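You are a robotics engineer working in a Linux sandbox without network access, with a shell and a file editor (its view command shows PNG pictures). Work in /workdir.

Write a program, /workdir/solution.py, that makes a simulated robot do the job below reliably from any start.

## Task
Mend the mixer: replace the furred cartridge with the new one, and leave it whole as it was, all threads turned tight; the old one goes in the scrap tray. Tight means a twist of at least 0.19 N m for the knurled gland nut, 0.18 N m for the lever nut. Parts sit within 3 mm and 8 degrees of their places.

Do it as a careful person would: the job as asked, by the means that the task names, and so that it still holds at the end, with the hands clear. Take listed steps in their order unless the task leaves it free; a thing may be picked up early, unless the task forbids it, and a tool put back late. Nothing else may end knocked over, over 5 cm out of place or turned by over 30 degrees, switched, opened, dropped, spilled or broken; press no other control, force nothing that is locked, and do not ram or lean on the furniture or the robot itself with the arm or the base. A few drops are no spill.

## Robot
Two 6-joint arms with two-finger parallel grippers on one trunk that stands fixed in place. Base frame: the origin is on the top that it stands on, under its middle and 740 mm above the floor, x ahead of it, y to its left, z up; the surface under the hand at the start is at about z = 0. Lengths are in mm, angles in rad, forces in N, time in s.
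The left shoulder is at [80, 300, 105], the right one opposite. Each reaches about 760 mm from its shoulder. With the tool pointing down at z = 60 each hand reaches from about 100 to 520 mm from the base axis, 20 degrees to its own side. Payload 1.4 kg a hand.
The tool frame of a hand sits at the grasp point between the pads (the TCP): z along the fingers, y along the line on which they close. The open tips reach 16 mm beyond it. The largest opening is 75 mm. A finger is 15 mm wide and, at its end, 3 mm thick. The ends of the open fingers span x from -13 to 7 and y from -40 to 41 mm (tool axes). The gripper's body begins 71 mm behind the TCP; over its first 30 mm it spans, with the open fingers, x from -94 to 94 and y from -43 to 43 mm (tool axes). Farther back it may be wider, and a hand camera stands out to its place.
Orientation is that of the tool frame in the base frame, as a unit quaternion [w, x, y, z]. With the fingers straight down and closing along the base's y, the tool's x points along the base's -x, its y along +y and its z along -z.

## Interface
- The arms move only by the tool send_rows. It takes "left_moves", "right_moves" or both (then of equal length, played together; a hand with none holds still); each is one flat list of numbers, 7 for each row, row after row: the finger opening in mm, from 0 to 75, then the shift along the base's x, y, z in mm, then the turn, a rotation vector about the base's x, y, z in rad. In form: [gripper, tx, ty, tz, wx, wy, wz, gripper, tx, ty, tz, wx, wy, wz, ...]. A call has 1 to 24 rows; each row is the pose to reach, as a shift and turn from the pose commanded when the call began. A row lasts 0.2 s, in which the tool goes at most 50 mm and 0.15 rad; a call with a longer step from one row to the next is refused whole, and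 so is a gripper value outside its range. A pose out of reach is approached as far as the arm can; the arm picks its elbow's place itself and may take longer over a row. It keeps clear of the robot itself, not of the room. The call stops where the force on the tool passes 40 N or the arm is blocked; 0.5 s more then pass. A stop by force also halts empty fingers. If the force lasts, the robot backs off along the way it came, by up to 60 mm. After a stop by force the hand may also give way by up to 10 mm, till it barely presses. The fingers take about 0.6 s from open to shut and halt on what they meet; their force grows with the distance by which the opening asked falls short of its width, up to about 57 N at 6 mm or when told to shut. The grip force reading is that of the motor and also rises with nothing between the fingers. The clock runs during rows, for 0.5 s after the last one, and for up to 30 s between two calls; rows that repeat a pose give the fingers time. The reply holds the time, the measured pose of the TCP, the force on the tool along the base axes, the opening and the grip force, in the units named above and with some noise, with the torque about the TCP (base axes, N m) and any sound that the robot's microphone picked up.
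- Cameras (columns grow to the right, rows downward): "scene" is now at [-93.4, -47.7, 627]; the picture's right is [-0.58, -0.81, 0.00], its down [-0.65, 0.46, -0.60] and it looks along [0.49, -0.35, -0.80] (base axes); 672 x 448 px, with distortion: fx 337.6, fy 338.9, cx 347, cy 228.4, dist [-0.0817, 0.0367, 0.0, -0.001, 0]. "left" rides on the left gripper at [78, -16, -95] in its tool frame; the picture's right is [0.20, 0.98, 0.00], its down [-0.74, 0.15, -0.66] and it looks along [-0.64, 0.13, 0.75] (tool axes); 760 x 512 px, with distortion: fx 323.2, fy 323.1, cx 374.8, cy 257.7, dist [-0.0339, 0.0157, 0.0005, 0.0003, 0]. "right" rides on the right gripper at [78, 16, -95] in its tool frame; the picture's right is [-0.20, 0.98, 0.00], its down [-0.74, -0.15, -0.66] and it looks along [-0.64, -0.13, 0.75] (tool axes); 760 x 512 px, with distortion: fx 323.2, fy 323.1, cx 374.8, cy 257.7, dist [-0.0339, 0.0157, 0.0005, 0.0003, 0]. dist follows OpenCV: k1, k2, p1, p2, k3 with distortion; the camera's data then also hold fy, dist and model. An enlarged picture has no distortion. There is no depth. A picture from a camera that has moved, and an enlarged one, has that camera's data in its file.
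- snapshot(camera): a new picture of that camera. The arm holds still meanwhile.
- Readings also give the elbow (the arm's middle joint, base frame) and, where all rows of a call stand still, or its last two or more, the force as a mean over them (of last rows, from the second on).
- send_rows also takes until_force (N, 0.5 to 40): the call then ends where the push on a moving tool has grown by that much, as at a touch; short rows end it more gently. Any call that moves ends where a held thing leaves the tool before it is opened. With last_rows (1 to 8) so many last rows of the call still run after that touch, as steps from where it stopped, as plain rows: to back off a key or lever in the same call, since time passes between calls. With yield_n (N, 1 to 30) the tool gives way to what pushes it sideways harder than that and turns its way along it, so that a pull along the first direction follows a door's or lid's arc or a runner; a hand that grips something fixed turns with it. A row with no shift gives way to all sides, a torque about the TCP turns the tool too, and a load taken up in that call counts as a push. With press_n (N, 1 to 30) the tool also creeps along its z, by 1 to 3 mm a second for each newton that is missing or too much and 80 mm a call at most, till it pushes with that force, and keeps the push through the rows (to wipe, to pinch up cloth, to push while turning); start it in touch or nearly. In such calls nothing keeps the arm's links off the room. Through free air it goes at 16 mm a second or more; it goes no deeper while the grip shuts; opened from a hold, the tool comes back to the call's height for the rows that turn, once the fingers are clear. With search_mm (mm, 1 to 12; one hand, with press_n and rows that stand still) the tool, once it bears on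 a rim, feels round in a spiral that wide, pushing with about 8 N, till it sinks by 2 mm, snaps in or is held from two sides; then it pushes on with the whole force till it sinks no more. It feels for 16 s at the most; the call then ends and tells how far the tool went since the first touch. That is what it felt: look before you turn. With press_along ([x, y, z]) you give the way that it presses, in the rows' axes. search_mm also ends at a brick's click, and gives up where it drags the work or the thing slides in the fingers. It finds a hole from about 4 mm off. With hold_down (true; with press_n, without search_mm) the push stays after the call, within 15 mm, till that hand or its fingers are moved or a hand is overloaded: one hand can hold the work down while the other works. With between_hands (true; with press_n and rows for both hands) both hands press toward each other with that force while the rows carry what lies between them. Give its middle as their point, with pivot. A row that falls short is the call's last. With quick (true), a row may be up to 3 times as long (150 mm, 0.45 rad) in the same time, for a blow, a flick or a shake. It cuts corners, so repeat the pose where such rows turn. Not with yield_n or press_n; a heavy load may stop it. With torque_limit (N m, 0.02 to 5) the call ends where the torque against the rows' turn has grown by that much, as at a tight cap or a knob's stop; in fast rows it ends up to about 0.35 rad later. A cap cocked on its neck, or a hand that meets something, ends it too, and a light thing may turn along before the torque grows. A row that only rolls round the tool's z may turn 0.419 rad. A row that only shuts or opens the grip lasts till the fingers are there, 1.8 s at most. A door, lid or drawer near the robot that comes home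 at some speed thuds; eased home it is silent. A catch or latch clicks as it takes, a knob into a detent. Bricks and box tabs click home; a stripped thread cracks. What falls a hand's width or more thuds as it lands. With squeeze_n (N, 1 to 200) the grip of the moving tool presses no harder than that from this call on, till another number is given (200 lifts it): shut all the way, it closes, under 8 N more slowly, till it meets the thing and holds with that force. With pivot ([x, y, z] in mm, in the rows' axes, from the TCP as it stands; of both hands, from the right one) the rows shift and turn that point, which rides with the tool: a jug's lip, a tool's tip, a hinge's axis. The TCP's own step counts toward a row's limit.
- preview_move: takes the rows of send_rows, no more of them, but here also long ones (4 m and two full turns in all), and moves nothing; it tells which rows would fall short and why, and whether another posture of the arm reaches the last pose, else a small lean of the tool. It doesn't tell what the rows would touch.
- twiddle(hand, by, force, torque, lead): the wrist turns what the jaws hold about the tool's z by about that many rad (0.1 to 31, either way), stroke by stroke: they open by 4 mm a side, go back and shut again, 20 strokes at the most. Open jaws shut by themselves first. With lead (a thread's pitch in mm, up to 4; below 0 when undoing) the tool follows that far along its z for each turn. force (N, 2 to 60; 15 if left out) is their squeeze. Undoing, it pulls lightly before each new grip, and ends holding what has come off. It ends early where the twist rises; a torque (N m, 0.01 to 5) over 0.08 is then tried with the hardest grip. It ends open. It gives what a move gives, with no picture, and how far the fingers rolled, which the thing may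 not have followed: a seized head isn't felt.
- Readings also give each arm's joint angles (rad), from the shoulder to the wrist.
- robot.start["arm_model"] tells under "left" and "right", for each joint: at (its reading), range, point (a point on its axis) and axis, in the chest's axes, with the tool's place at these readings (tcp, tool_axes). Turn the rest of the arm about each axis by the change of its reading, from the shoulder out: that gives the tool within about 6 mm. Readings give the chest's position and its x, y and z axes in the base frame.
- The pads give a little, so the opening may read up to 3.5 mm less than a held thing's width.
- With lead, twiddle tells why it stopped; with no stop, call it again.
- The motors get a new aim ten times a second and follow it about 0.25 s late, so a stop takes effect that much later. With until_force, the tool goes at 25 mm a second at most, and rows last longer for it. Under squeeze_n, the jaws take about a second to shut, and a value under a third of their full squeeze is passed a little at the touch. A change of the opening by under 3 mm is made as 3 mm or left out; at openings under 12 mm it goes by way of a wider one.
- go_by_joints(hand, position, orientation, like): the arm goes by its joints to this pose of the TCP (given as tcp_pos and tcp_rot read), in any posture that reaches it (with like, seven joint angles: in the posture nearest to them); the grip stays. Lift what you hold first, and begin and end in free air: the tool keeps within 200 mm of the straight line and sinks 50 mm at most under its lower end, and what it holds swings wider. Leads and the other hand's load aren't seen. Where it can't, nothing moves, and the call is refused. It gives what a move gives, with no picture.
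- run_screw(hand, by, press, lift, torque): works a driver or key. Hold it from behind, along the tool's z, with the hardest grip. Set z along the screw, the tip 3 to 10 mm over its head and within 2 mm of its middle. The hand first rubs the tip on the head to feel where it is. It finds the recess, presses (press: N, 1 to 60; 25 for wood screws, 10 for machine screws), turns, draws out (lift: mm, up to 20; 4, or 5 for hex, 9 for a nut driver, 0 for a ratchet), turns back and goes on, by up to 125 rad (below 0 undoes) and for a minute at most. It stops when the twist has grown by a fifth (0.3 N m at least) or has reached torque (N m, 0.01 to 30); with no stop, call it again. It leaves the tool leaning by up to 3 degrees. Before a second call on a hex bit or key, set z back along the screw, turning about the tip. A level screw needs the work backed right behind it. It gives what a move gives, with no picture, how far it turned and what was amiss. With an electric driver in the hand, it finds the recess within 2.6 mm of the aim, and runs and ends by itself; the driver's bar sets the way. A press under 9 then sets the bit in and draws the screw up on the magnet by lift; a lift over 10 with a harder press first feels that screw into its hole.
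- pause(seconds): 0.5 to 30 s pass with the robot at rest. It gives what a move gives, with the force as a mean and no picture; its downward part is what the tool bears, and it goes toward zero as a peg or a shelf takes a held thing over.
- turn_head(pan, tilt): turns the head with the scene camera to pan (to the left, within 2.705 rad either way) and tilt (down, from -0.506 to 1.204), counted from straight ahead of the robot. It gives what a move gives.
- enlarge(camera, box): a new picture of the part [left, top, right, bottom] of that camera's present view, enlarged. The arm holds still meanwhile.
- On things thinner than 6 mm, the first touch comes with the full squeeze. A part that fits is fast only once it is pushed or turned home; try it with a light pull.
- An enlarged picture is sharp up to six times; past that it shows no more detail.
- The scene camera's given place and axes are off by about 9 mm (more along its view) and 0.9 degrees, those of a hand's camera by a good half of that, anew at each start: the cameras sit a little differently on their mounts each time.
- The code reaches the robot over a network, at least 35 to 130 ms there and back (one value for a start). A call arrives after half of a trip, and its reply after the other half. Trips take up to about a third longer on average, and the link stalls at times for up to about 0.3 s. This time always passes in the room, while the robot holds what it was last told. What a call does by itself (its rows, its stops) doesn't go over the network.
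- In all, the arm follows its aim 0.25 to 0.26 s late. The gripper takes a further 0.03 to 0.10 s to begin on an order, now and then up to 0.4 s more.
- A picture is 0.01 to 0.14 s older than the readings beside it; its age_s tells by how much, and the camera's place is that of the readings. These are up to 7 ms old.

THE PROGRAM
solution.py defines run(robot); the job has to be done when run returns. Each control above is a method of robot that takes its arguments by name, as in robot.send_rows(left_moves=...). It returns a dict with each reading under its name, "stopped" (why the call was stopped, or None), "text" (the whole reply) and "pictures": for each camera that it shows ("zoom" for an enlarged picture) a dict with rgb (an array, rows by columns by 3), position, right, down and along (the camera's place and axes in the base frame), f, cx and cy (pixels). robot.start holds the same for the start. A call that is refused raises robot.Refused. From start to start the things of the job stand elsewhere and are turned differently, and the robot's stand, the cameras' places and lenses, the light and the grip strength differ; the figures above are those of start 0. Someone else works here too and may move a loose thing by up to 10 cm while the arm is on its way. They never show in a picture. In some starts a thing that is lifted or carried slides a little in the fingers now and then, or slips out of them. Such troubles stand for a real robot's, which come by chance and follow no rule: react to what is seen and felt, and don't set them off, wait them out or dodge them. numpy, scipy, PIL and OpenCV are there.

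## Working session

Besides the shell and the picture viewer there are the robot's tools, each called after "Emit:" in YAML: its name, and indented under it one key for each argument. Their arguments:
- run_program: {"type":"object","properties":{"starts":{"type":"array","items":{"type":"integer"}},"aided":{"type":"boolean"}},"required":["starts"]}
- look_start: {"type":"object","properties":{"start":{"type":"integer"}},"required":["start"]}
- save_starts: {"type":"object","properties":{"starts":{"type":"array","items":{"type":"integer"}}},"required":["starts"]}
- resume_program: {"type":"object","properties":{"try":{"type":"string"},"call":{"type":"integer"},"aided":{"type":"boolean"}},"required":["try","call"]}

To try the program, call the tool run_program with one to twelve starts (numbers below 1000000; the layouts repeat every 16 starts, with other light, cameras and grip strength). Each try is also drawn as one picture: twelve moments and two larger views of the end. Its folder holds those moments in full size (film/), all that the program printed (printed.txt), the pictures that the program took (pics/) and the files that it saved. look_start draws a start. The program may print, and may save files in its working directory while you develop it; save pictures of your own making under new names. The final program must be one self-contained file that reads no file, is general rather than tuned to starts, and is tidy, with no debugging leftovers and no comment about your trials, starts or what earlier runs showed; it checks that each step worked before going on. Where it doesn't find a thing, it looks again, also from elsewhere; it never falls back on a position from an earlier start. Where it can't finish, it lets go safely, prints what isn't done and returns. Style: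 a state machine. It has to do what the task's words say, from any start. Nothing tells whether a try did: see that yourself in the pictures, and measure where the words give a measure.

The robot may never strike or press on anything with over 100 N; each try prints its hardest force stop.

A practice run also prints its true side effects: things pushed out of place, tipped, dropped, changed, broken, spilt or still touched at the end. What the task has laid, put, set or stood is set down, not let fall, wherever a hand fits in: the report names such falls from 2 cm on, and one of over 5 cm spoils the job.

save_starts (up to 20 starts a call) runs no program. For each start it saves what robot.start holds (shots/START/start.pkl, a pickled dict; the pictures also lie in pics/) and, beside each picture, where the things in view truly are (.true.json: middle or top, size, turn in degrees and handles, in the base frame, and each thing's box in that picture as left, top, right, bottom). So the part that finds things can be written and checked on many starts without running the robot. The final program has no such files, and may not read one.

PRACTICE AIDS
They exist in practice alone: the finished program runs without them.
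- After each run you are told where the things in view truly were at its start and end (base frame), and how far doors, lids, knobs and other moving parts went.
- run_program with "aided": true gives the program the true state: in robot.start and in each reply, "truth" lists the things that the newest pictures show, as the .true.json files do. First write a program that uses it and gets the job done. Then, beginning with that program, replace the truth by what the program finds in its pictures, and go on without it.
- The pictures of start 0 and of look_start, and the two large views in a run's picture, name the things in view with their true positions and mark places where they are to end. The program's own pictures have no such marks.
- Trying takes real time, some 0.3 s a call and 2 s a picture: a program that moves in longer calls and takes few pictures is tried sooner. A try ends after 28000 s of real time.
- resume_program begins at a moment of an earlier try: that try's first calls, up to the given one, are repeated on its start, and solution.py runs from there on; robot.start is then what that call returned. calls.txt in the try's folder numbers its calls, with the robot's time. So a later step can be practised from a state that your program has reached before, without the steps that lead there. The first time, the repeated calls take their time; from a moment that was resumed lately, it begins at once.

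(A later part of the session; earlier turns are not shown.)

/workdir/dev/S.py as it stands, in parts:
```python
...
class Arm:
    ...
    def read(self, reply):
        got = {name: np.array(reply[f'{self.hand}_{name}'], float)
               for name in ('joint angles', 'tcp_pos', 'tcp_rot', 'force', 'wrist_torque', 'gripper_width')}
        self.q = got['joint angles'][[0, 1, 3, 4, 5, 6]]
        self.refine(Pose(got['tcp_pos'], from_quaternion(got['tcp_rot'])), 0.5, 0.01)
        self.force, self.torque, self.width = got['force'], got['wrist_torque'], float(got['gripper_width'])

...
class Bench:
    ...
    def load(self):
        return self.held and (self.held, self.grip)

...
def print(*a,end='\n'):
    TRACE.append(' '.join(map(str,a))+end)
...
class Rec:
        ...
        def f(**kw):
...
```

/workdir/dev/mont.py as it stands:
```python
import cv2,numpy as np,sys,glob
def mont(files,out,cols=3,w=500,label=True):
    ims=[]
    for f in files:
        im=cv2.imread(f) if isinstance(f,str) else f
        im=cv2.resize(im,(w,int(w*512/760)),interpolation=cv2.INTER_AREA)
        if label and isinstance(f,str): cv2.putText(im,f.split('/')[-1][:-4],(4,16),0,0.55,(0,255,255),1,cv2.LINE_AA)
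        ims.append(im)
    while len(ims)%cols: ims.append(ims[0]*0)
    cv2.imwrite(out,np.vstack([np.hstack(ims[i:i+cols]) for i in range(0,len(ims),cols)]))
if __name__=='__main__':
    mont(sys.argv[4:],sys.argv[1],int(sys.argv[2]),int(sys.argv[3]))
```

View /tmp/m.png

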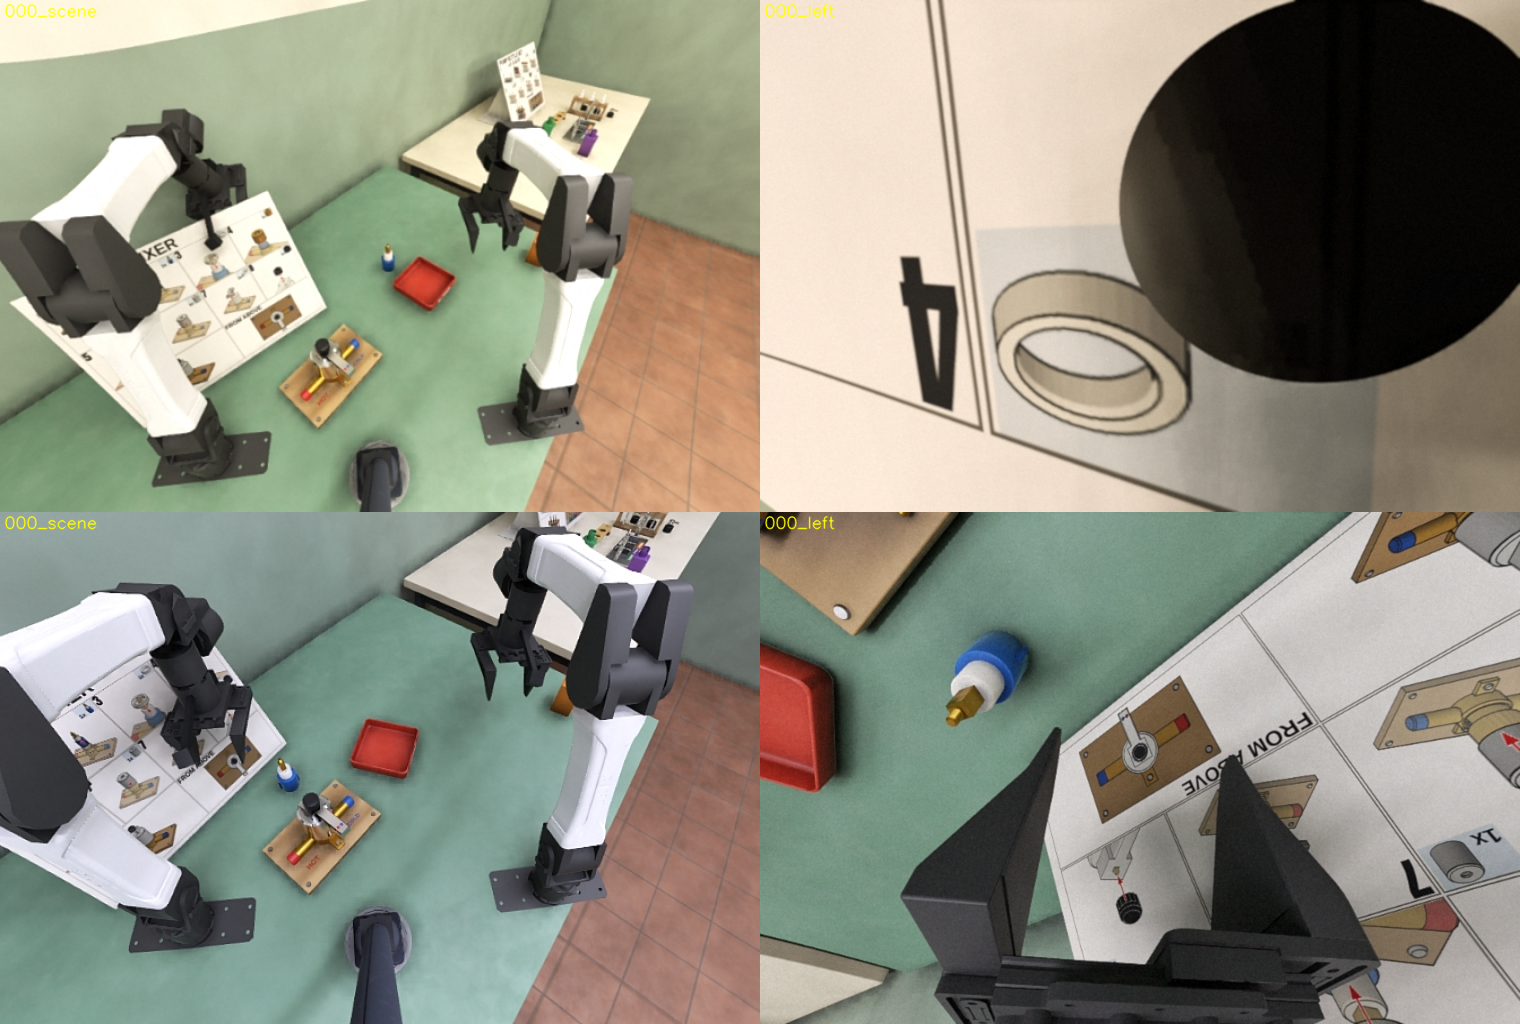

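```bash
cd /workdir && cat runs/033_start214/printed.txt; ls runs/033_start214/film; awk '$2>600 && $2<800' runs/033_start214/calls.txt | awk '{printf "%s:%s:%s ", $1,$2,substr($4,1,4)}'; echo; ls runs/033_start214/pics | grep png | tr '\n' ' '
```

```text
scrap: the scrap tray is not where it was
scrap: the scrap tray is not where it was
The mixer is mended.
00_0s.png
01_38s.png
02_88s.png
03_126s.png
04_202s.png
05_314s.png
06_480s.png
07_632s.png
08_778s.png
09_909s.png
10_1118s.png
11_1319s.png
374:600.7:send 375:600.8:enla 376:603.5:send 377:607.6:send 378:607.7:snap 379:607.9:enla 380:609.4:send 381:610.8:send 382:610.9:snap 383:611.0:enla 384:612.5:send 385:613.7:send 386:614.9:send 387:616.1:send 388:617.9:send 389:619.1:send 390:619.1:snap 391:619.3:enla 392:620.8:send 393:622.0:send 394:623.1:send 395:624.3:send 396:625.5:send 397:627.3:send 398:628.7:send 399:628.8:snap 400:628.9:enla 401:630.4:send 402:631.6:send 403:632.8:send 404:634.0:send 405:635.8:send 406:637.0:send 407:637.1:snap 408:637.2:enla 409:638.7:send 410:640.5:send 411:641.7:send 412:642.9:send 413:644.1:send 414:645.3:send 415:646.5:send 416:647.7:send 417:648.9:send 418:650.6:send 419:652.0:send 420:652.8:send 421:653.8:send 422:655.8:send 423:655.9:snap 424:656.0:enla 425:661.1:send 426:661.2:enla 427:661.4:snap 428:663.2:send 429:663.3:enla 430:664.5:send 431:665.9:send 432:666.0:enla 433:667.2:send 434:668.4:send 435:669.6:send 436:671.6:send 437:673.2:send 438:673.3:enla 439:675.9:send 440:679.1:send 441:679.2:snap 442:679.3:enla 443:680.7:send 444:682.7:send 445:682.8:snap 446:682.9:enla 447:684.2:send 448:685.4:send 449:686.6:send 450:687.8:send 451:689.4:send 452:691.2:send 453:692.2:send 454:693.2:send 455:695.4:send 456:695.5:snap 457:695.6:enla 458:698.6:send 459:698.7:enla 460:698.9:snap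 461:700.5:send 462:700.6:enla 463:701.9:send 464:703.1:send 465:704.9:send 466:705.0:enla 467:706.2:send 468:707.4:send 469:708.6:send 470:709.8:send 471:711.3:send 472:712.9:send 473:713.0:enla 474:715.6:send 475:718.6:send 476:718.7:snap 477:718.8:enla 478:720.5:send 479:722.9:send 480:723.0:snap 481:723.1:enla 482:724.6:send 483:725.8:send 484:727.0:send 485:728.2:send 486:729.4:send 487:730.6:send 488:732.4:send 489:733.8:send 490:735.0:send 491:736.2:send 492:737.4:send 493:739.2:send 494:740.6:send 495:745.2:send 496:747.1:send 497:748.7:send 498:750.3:send 499:751.9:send 500:753.5:send 501:755.1:send 502:756.7:send 503:758.2:send 504:759.8:send 505:761.5:send 506:763.0:send 507:764.6:send 508:766.2:send 509:767.8:send 510:769.4:send 511:770.2:send 512:771.2:send 513:775.6:send 514:775.7:snap 515:777.0:send 516:778.2:send 517:779.4:send 518:780.9:send 519:782.5:send 520:784.0:send 521:785.6:send 522:787.2:send 523:788.8:send 524:790.4:send 525:792.0:send 526:793.6:send 527:795.2:send 528:796.8:send 529:798.4:send 
000_left.png 000_right.png 000_scene.png 001_scene.png 002_zoom.png 006_left.png 007_left.png 009_left.png 012_left.png 014_left.png 017_left.png 019_left.png 022_left.png 023_scene.png 025_left.png 029_left.png 039_left.png 049_left.png 060_left.png 071_left.png 082_left.png 092_left.png 102_left.png 109_zoom.png 112_left.png 114_zoom.png 124_left.png 128_left.png 139_zoom.png 141_left.png 143_zoom.png 153_left.png 155_left.png 162_zoom.png 164_left.png 166_zoom.png 175_left.png 177_left.png 183_zoom.png 185_left.png 187_zoom.png 197_left.png 199_left.png 210_left.png 222_left.png 231_left.png 241_left.png 251_left.png 259_left.png 267_zoom.png 269_left.png 271_zoom.png 281_left.png 284_left.png 292_zoom.png 294_left.png 296_zoom.png 304_left.png 308_left.png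 317_zoom.png 320_left.png 322_left.png 326_left.png 328_zoom.png 335_left.png 337_zoom.png 340_zoom.png 342_zoom.png 343_left.png 345_zoom.png 347_zoom.png 352_zoom.png 356_left.png 358_left.png 361_left.png 363_zoom.png 370_left.png 372_zoom.png 375_zoom.png 377_zoom.png 378_left.png 380_zoom.png 383_zoom.png 391_zoom.png 395_left.png 397_left.png 399_zoom.png 406_left.png 408_zoom.png 409_left.png 411_zoom.png 413_zoom.png 423_zoom.png 426_left.png 427_zoom.png 430_left.png 431_zoom.png 438_left.png 439_zoom.png 447_left.png 448_zoom.png 456_left.png 457_zoom.png 472_left.png 473_zoom.png 475_zoom.png 476_left.png 478_zoom.png 482_zoom.png 488_zoom.png 491_left.png 492_zoom.png 495_left.png 496_zoom.png 506_left.png 507_zoom.png 509_zoom.png 510_left.png 512_zoom.png 517_zoom.png 524_zoom.png 527_left.png 528_zoom.png 531_left.png 532_zoom.png 566_left.png 590_left.png 612_left.png 637_left.png 661_left.png 662_zoom.png 664_zoom.png 665_left.png 667_zoom.png 670_zoom.png 677_zoom.png 680_left.png 681_zoom.png 684_left.png 685_zoom.png 696_left.png 697_zoom.png 700_zoom.png 701_left.png 703_zoom.png 706_zoom.png 711_zoom.png 714_left.png 715_zoom.png 717_left.png 718_zoom.png 736_left.png 737_zoom.png 739_zoom.png 740_left.png 742_zoom.png 746_zoom.png 752_zoom.png 755_left.png 756_zoom.png 758_left.png 759_zoom.png 780_left.png 781_zoom.png 783_zoom.png 784_left.png 786_zoom.png 790_zoom.png 796_zoom.png 799_left.png 800_zoom.png 802_left.png 803_zoom.png 826_left.png 846_left.png 863_left.png 882_left.png 899_left.png 919_left.png 943_left.png 975_left.png 976_zoom.png 
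```

View /workdir/runs/033_start214/film.png

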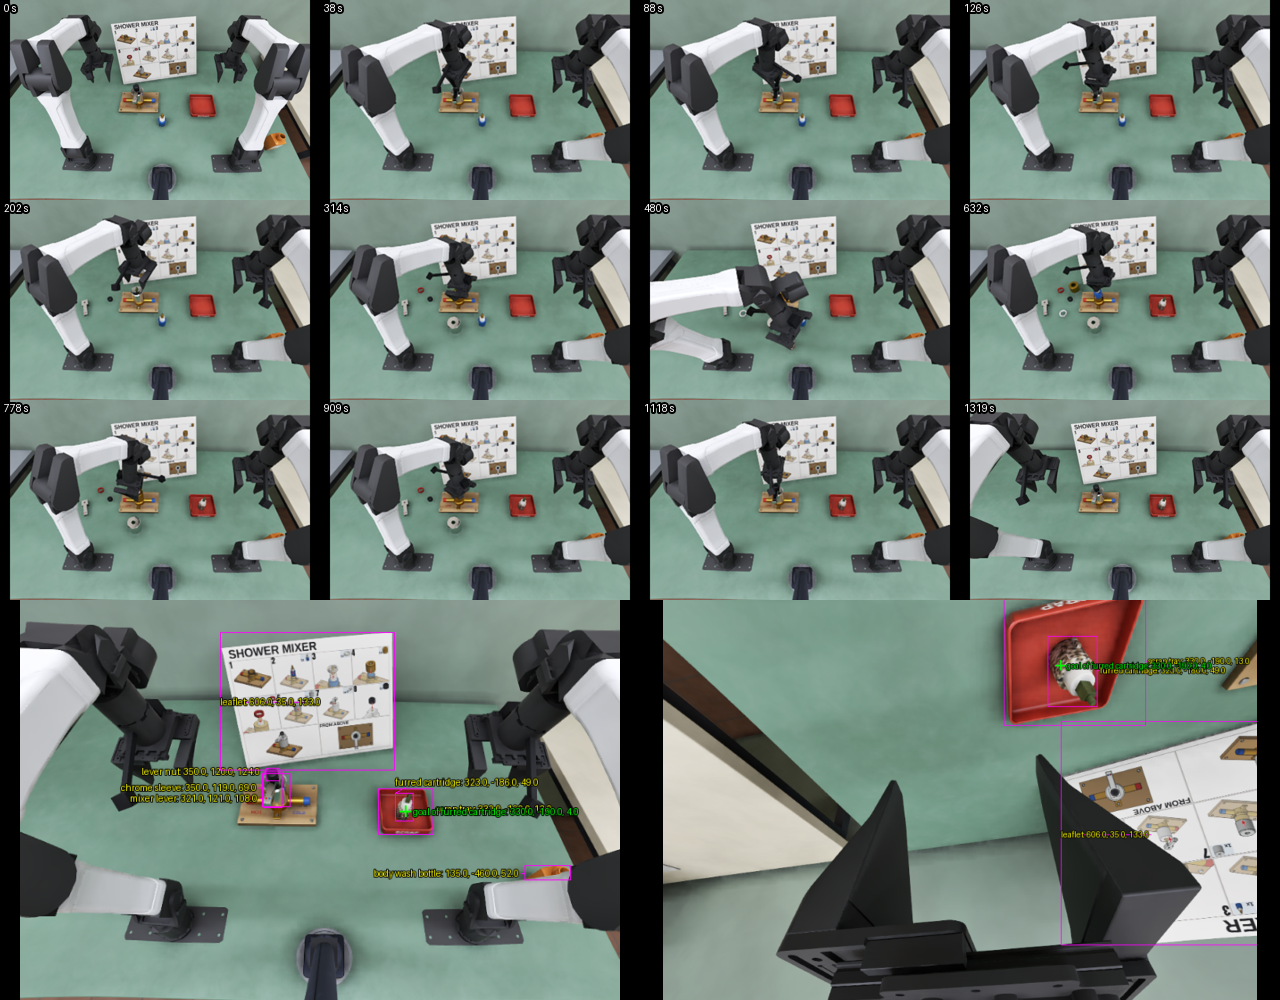

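```bash
cd /workdir/runs/033_start214/pics && python3 ../../../dev/mont.py /tmp/m.png 3 600 320_left.png 322_left.png 326_left.png 356_left.png 358_left.png 361_left.png 395_left.png 397_left.png 406_left.png; grep -h "^tray\|tray [0-9]" ../../032_start{161,166,170}/trace.txt | grep -v TRUTH | cut -c1-150
```

```text
tray 0.68 [ 3. -9.  0.]
tray 0.47 [ 3. -6.  0.]
tray 0.77 [-3.  3.  0.]
tray 0.58 [  0. -30.   0.]
tray 0.45 [ 15. -51.   0.]
tray 0.90 [-9. 54.  0.]
tray 0.95 [ 0. -6.  0.]
tray 0.87 [0. 3. 0.]
tray 0.61 [3. 6. 0.]
tray 0.50 [ 3. -9.  0.]
tray 0.76 [-3.  0.  0.]
tray 0.74 [-3.  6.  0.]
tray 0.59 [3. 0. 0.]
tray 0.99 [-3. -6.  0.]
```

View /tmp/m.png

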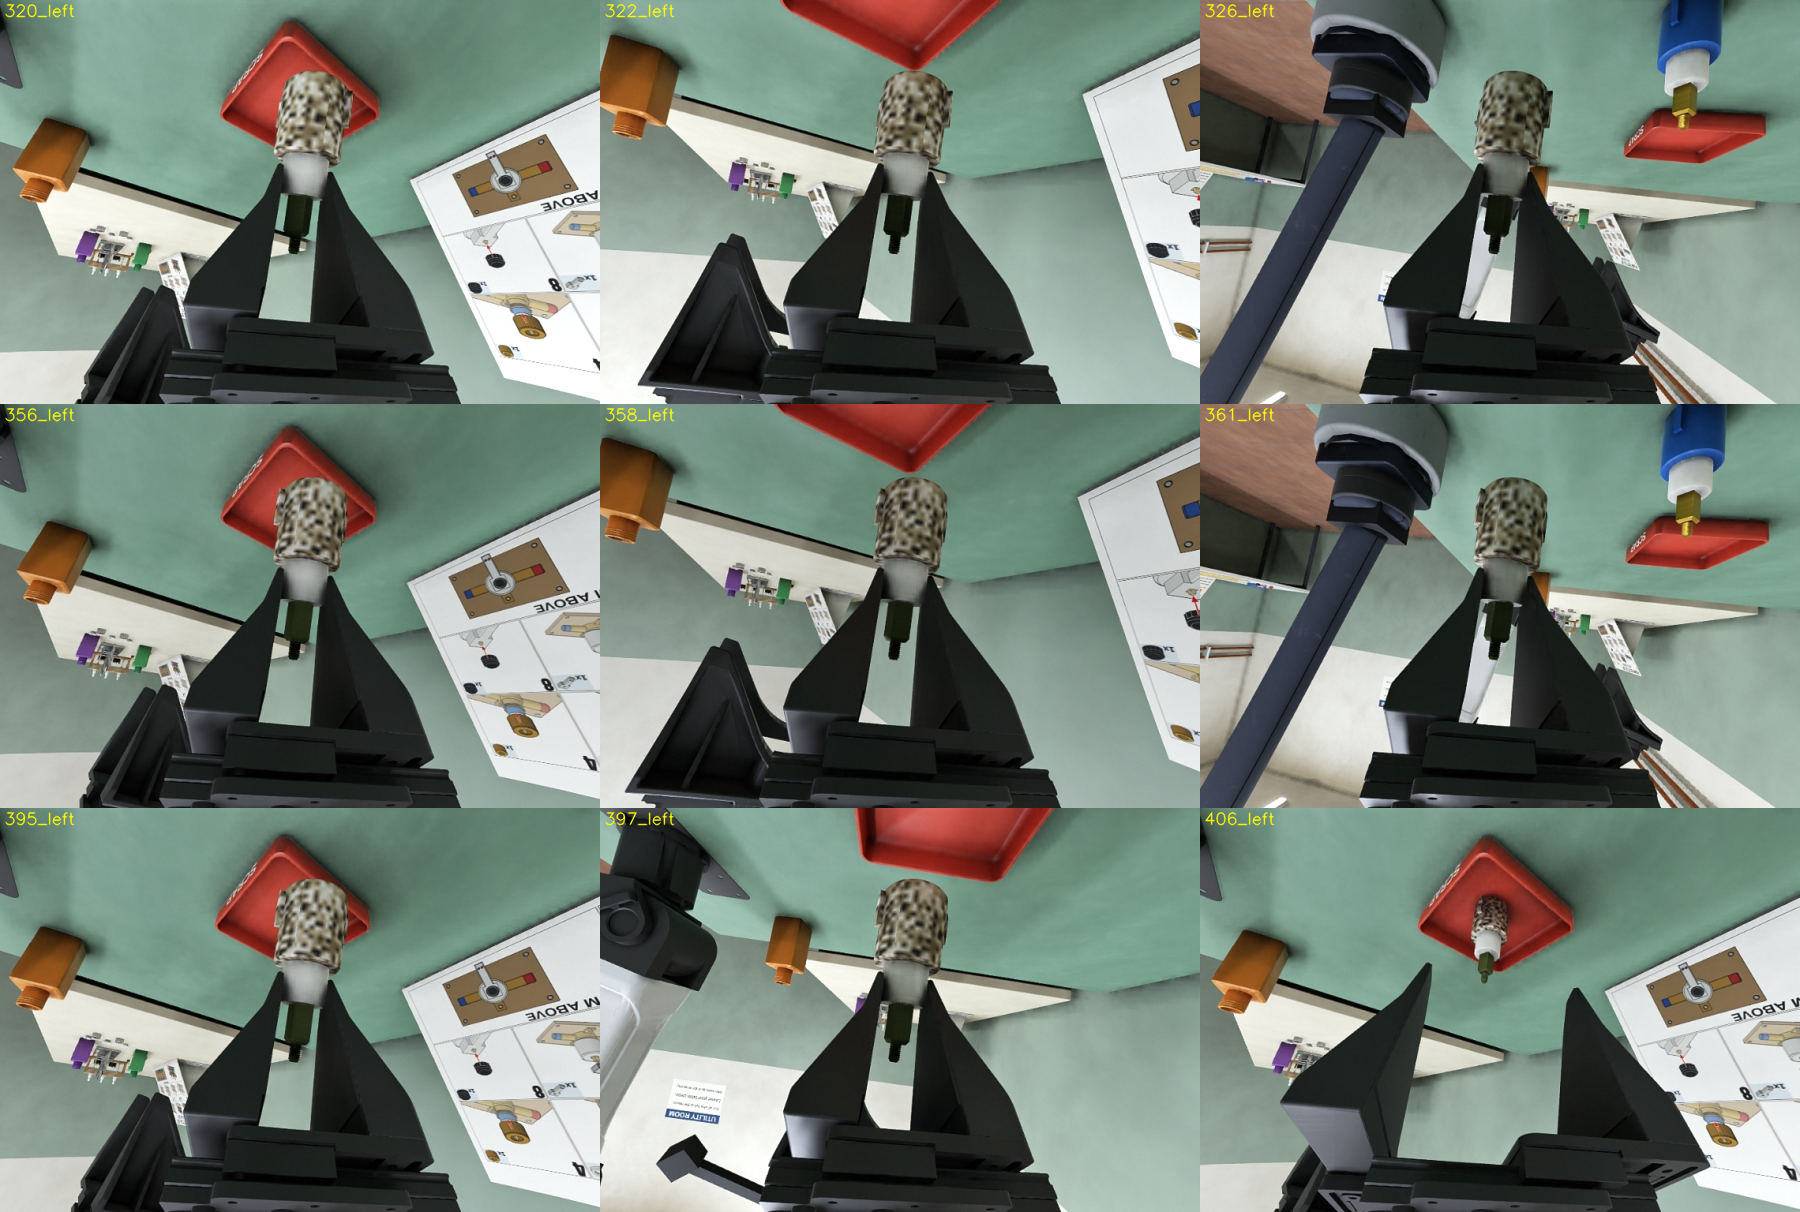

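```bash
cd /workdir && grep -n -B8 -A6 go_by runs/033_start200/calls.txt | tr '\n' ';'; echo; grep -n -B8 -A6 go_by runs/033_start212/calls.txt | tr '\n' ';'; echo; grep -n -B22 -A12 "TROUBLE" runs/032_start175/trace.txt | cut -c1-220; python3 - <<'EOF'
import json,glob
for r in (200,212):
    print(r,[(f.split('/')[-1][:-5],json.load(open(f)).get('clock')) for f in sorted(glob.glob('runs/033_start%d/pics/*.json'%r))[-32:]])
print(open('runs/033_start200/pics/023_scene.json').read())
EOF
```

```text
417-417 659.4 s send_rows;418-418 660.6 s send_rows;419-419 661.9 s send_rows;420-420 663.7 s send_rows;421-421 665.2 s send_rows;422-422 669.8 s send_rows;423-423 670.9 s send_rows;424-424 671.9 s send_rows;425:425 672.8 s go_by_joints;426-426 677.9 s send_rows;427-427 678.0 s snapshot;428-428 680.3 s send_rows;429-429 680.5 s snapshot;430-430 681.8 s send_rows;431-431 683.0 s send_rows;
634-634 909.6 s send_rows;635-635 910.8 s send_rows;636-636 912.5 s send_rows;637-637 913.9 s send_rows;638-638 917.5 s send_rows;639-639 918.5 s send_rows;640-640 919.5 s send_rows;641-641 920.8 s send_rows;642:642 921.6 s go_by_joints;643-643 926.2 s send_rows;644-644 926.3 s snapshot;645-645 927.5 s send_rows;646-646 929.0 s send_rows;647-647 929.1 s snapshot;648-648 930.3 s send_rows;
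307-  [585] grip 50 -> 50.4 [ 253.71 -127.6   107.89] F [-2.2 -0.4 -0.2] T [-0.01  0.06 -0.04]
308-board 1 193 0.95 chi 2.1   [587] board True [ 0.24 -0.39  0.07 -0.06 -0.05 -0.05]
309-seat lever [-0.54 -0.25  1.26  0.08 -0.36  0.41] 0.90 spindle [  -0.81   -0.25    0.14    0.01   -0.01 -176.82] 0.50
310-[588] 862s == fetch  ['lev']
311-  [590] find lever nut 0 True [ 381.57 -204.08   -3.08] yaw 48.6 e0.72 TRUE d[ 0.51 -1.82 -3.08] yaw -0.0 tilt 0
312-strange 0
313-  [593] find lever nut 0 True [ 380.66 -202.21   -2.34] yaw 48.6 e0.86 TRUE d[-0.42  0.05 -2.34] yaw 0.0 tilt 0
314-  [593] settle 0 [-0.86 -1.15 -0.03 -0.23  0.73  0.16]
315-  [595] find lever nut 0 True [ 380.95 -202.12   -2.04] yaw 48.6 e0.86 TRUE d[-0.15  0.14 -2.04] yaw -0.0 tilt 0
316-  [597] settle 2 [-0.42  0.04 -0.83 -0.17  0.2  -0.28]
317-  [598] grip 0 -> 24.5 [ 380.55 -202.26    5.43] F [-0.6 -0.3 -0.6] T [ 0.01 -0.01 -0.04]
318-  [600] hold lever nut moved [-0.06 -0.03  0.58 -0.08 -0.41 -0.  ] e0.90 w24.5 TRUE d[ 0.58 -1.16 -1.21] yaw 0.0 tilt 0
319-[600] 874s == fit lever nut ['lev']
320-board 1 185 1.00 chi 1.2   [603] board True [ 0.44 -0.98 -0.26 -0.16  0.03 -0.14]
321-  [604] hold lever nut moved [-0.17 -0.    0.16 -0.04 -0.09  0.  ] e0.85 w24.5 TRUE d[-0.35  0.04 -0.91] yaw 0.0 tilt 1
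322-  [604] settle 0 [ 0.19 -0.63 -1.91 -0.26  0.42 -0.13]
323-board 1 186 1.00 chi 1.7   [606] board True [-0.43  0.35 -0.13  0.04  0.06  0.09]
324-  [607] hold lever nut moved [-0.09  0.    0.08 -0.04  0.07  0.  ] e0.85 w24.5 TRUE d[-0.23  0.08 -0.48] yaw -0.0 tilt 1
325-  [608] settle 1 [-0.07 -0.01  0.35 -0.22  0.03 -0.01]
326-gate 7 0 3.2 [ 0.15  0.6   0.   -0.05 -0.1   0.05] [2.5 0.8 3.4]
327-   [611] stopped in row 16 (right hand): the held thing left the tool; the commanded pose is now the measured one
328-TRUTH {'new car': ([250.0, -130.0, 79.0], -89.0, 0), 'chrome ': ([251.0, -130.0, 69.0], -90.0, 0), 'mixer l': ([222.0, -130.0, 108.0], -90.0, 1), 'lever n': ([250.0, -130.0, 127.0], -30.0, 0), 'scrap t': ([252.0, -31
329:[611] TROUBLE stopped in row 16 (right hand): the held thing left the tool; the commanded pose is now th ['start_thread', 'screw', 'follow', 'send']
330-start_thread: stopped in row 16 (right hand): the held thing left the tool; the commanded pose is now the measured one
331-[611] 890s == recover  ['lev']
332-  [613] grip 18 -> 18.0 [ 238.89 -111.97  126.82] F [0.  0.  0.7] T [-0.01  0.04  0.04]
333-   [615] go_by_joints None []
334-[615] 895s == take_hold  ['lev']
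335-board 1 155 0.86 chi 16.1   [617] board True [-0.47  0.92  0.15  0.15  0.02  0.15]
336-  [617] settle 0 [-1.47 -0.71 -0.02 -0.29  0.5  -0.26]
337-board 1 152 0.99 chi 2.7   [619] board True [-0.58  0.13 -0.28 -0.08  0.08  0.15]
338-  [623] settle 4 [-0.34 -0.14  0.08 -0.1  -0.31 -0.41]
339-  [624] grip 0 -> 24.5 [ 252.5  -127.38  127.19] F [1.  0.4 0.4] T [-0.04  0.02  0.01]
340-[624] 908s == tighten  ['lev']
341-0.25:0.02:2.6 0.50:0.07:2.4 0.74:0.01:2.4 0.99:0.04:2.5 1.24:0.01:2.1 1.49:0.06:2.3 1.72:0.06:1.9   [633] grip 46 -> 45.4 [ 251.64 -126.98  126.34] F [1.3 0.6 0. ] T [-0.01  0.03  0.02]
200 [('706_zoom', None), ('707_right', None), ('709_zoom', None), ('711_zoom', None), ('715_zoom', None), ('719_right', None), ('720_zoom', None), ('723_right', None), ('724_zoom', None), ('747_right', None), ('748_zoom', None), ('750_zoom', None), ('751_right', None), ('753_zoom', None), ('755_zoom', None), ('761_zoom', None), ('764_right', None), ('765_zoom', None), ('770_right', None), ('771_zoom', None), ('788_right', None), ('802_right', None), ('816_right', None), ('829_right', None), ('844_right', None), ('858_right', None), ('872_right', None), ('887_right', None), ('902_right', None), ('921_right', None), ('954_right', None), ('955_zoom', None)]
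212 [('620_zoom', None), ('622_zoom', None), ('623_right', None), ('625_zoom', None), ('627_zoom', None), ('631_zoom', None), ('634_right', None), ('635_zoom', None), ('637_right', None), ('638_zoom', None), ('661_right', None), ('662_zoom', None), ('664_zoom', None), ('665_right', None), ('667_zoom', None), ('670_zoom', None), ('675_zoom', None), ('678_right', None), ('679_zoom', None), ('681_right', None), ('682_zoom', None), ('698_right', None), ('701_right', None), ('713_right', None), ('732_right', None), ('750_right', None), ('770_right', None), ('787_right', None), ('805_right', None), ('827_right', None), ('853_right', None), ('854_zoom', None)]
{"position": [-89.6, -2.2, 615.1], "right": [-0.0312, -0.9995, 0.0], "down": [-0.8818, 0.0275, -0.4708], "along": [0.4706, -0.0147, -0.8822], "f": 283.3, "cx": 347.0, "cy": 228.4, "fy": 284.4, "dist": [-0.0817, 0.0367, 0.0, -0.001, 0], "model": "radial", "age_s": 0.129}
```

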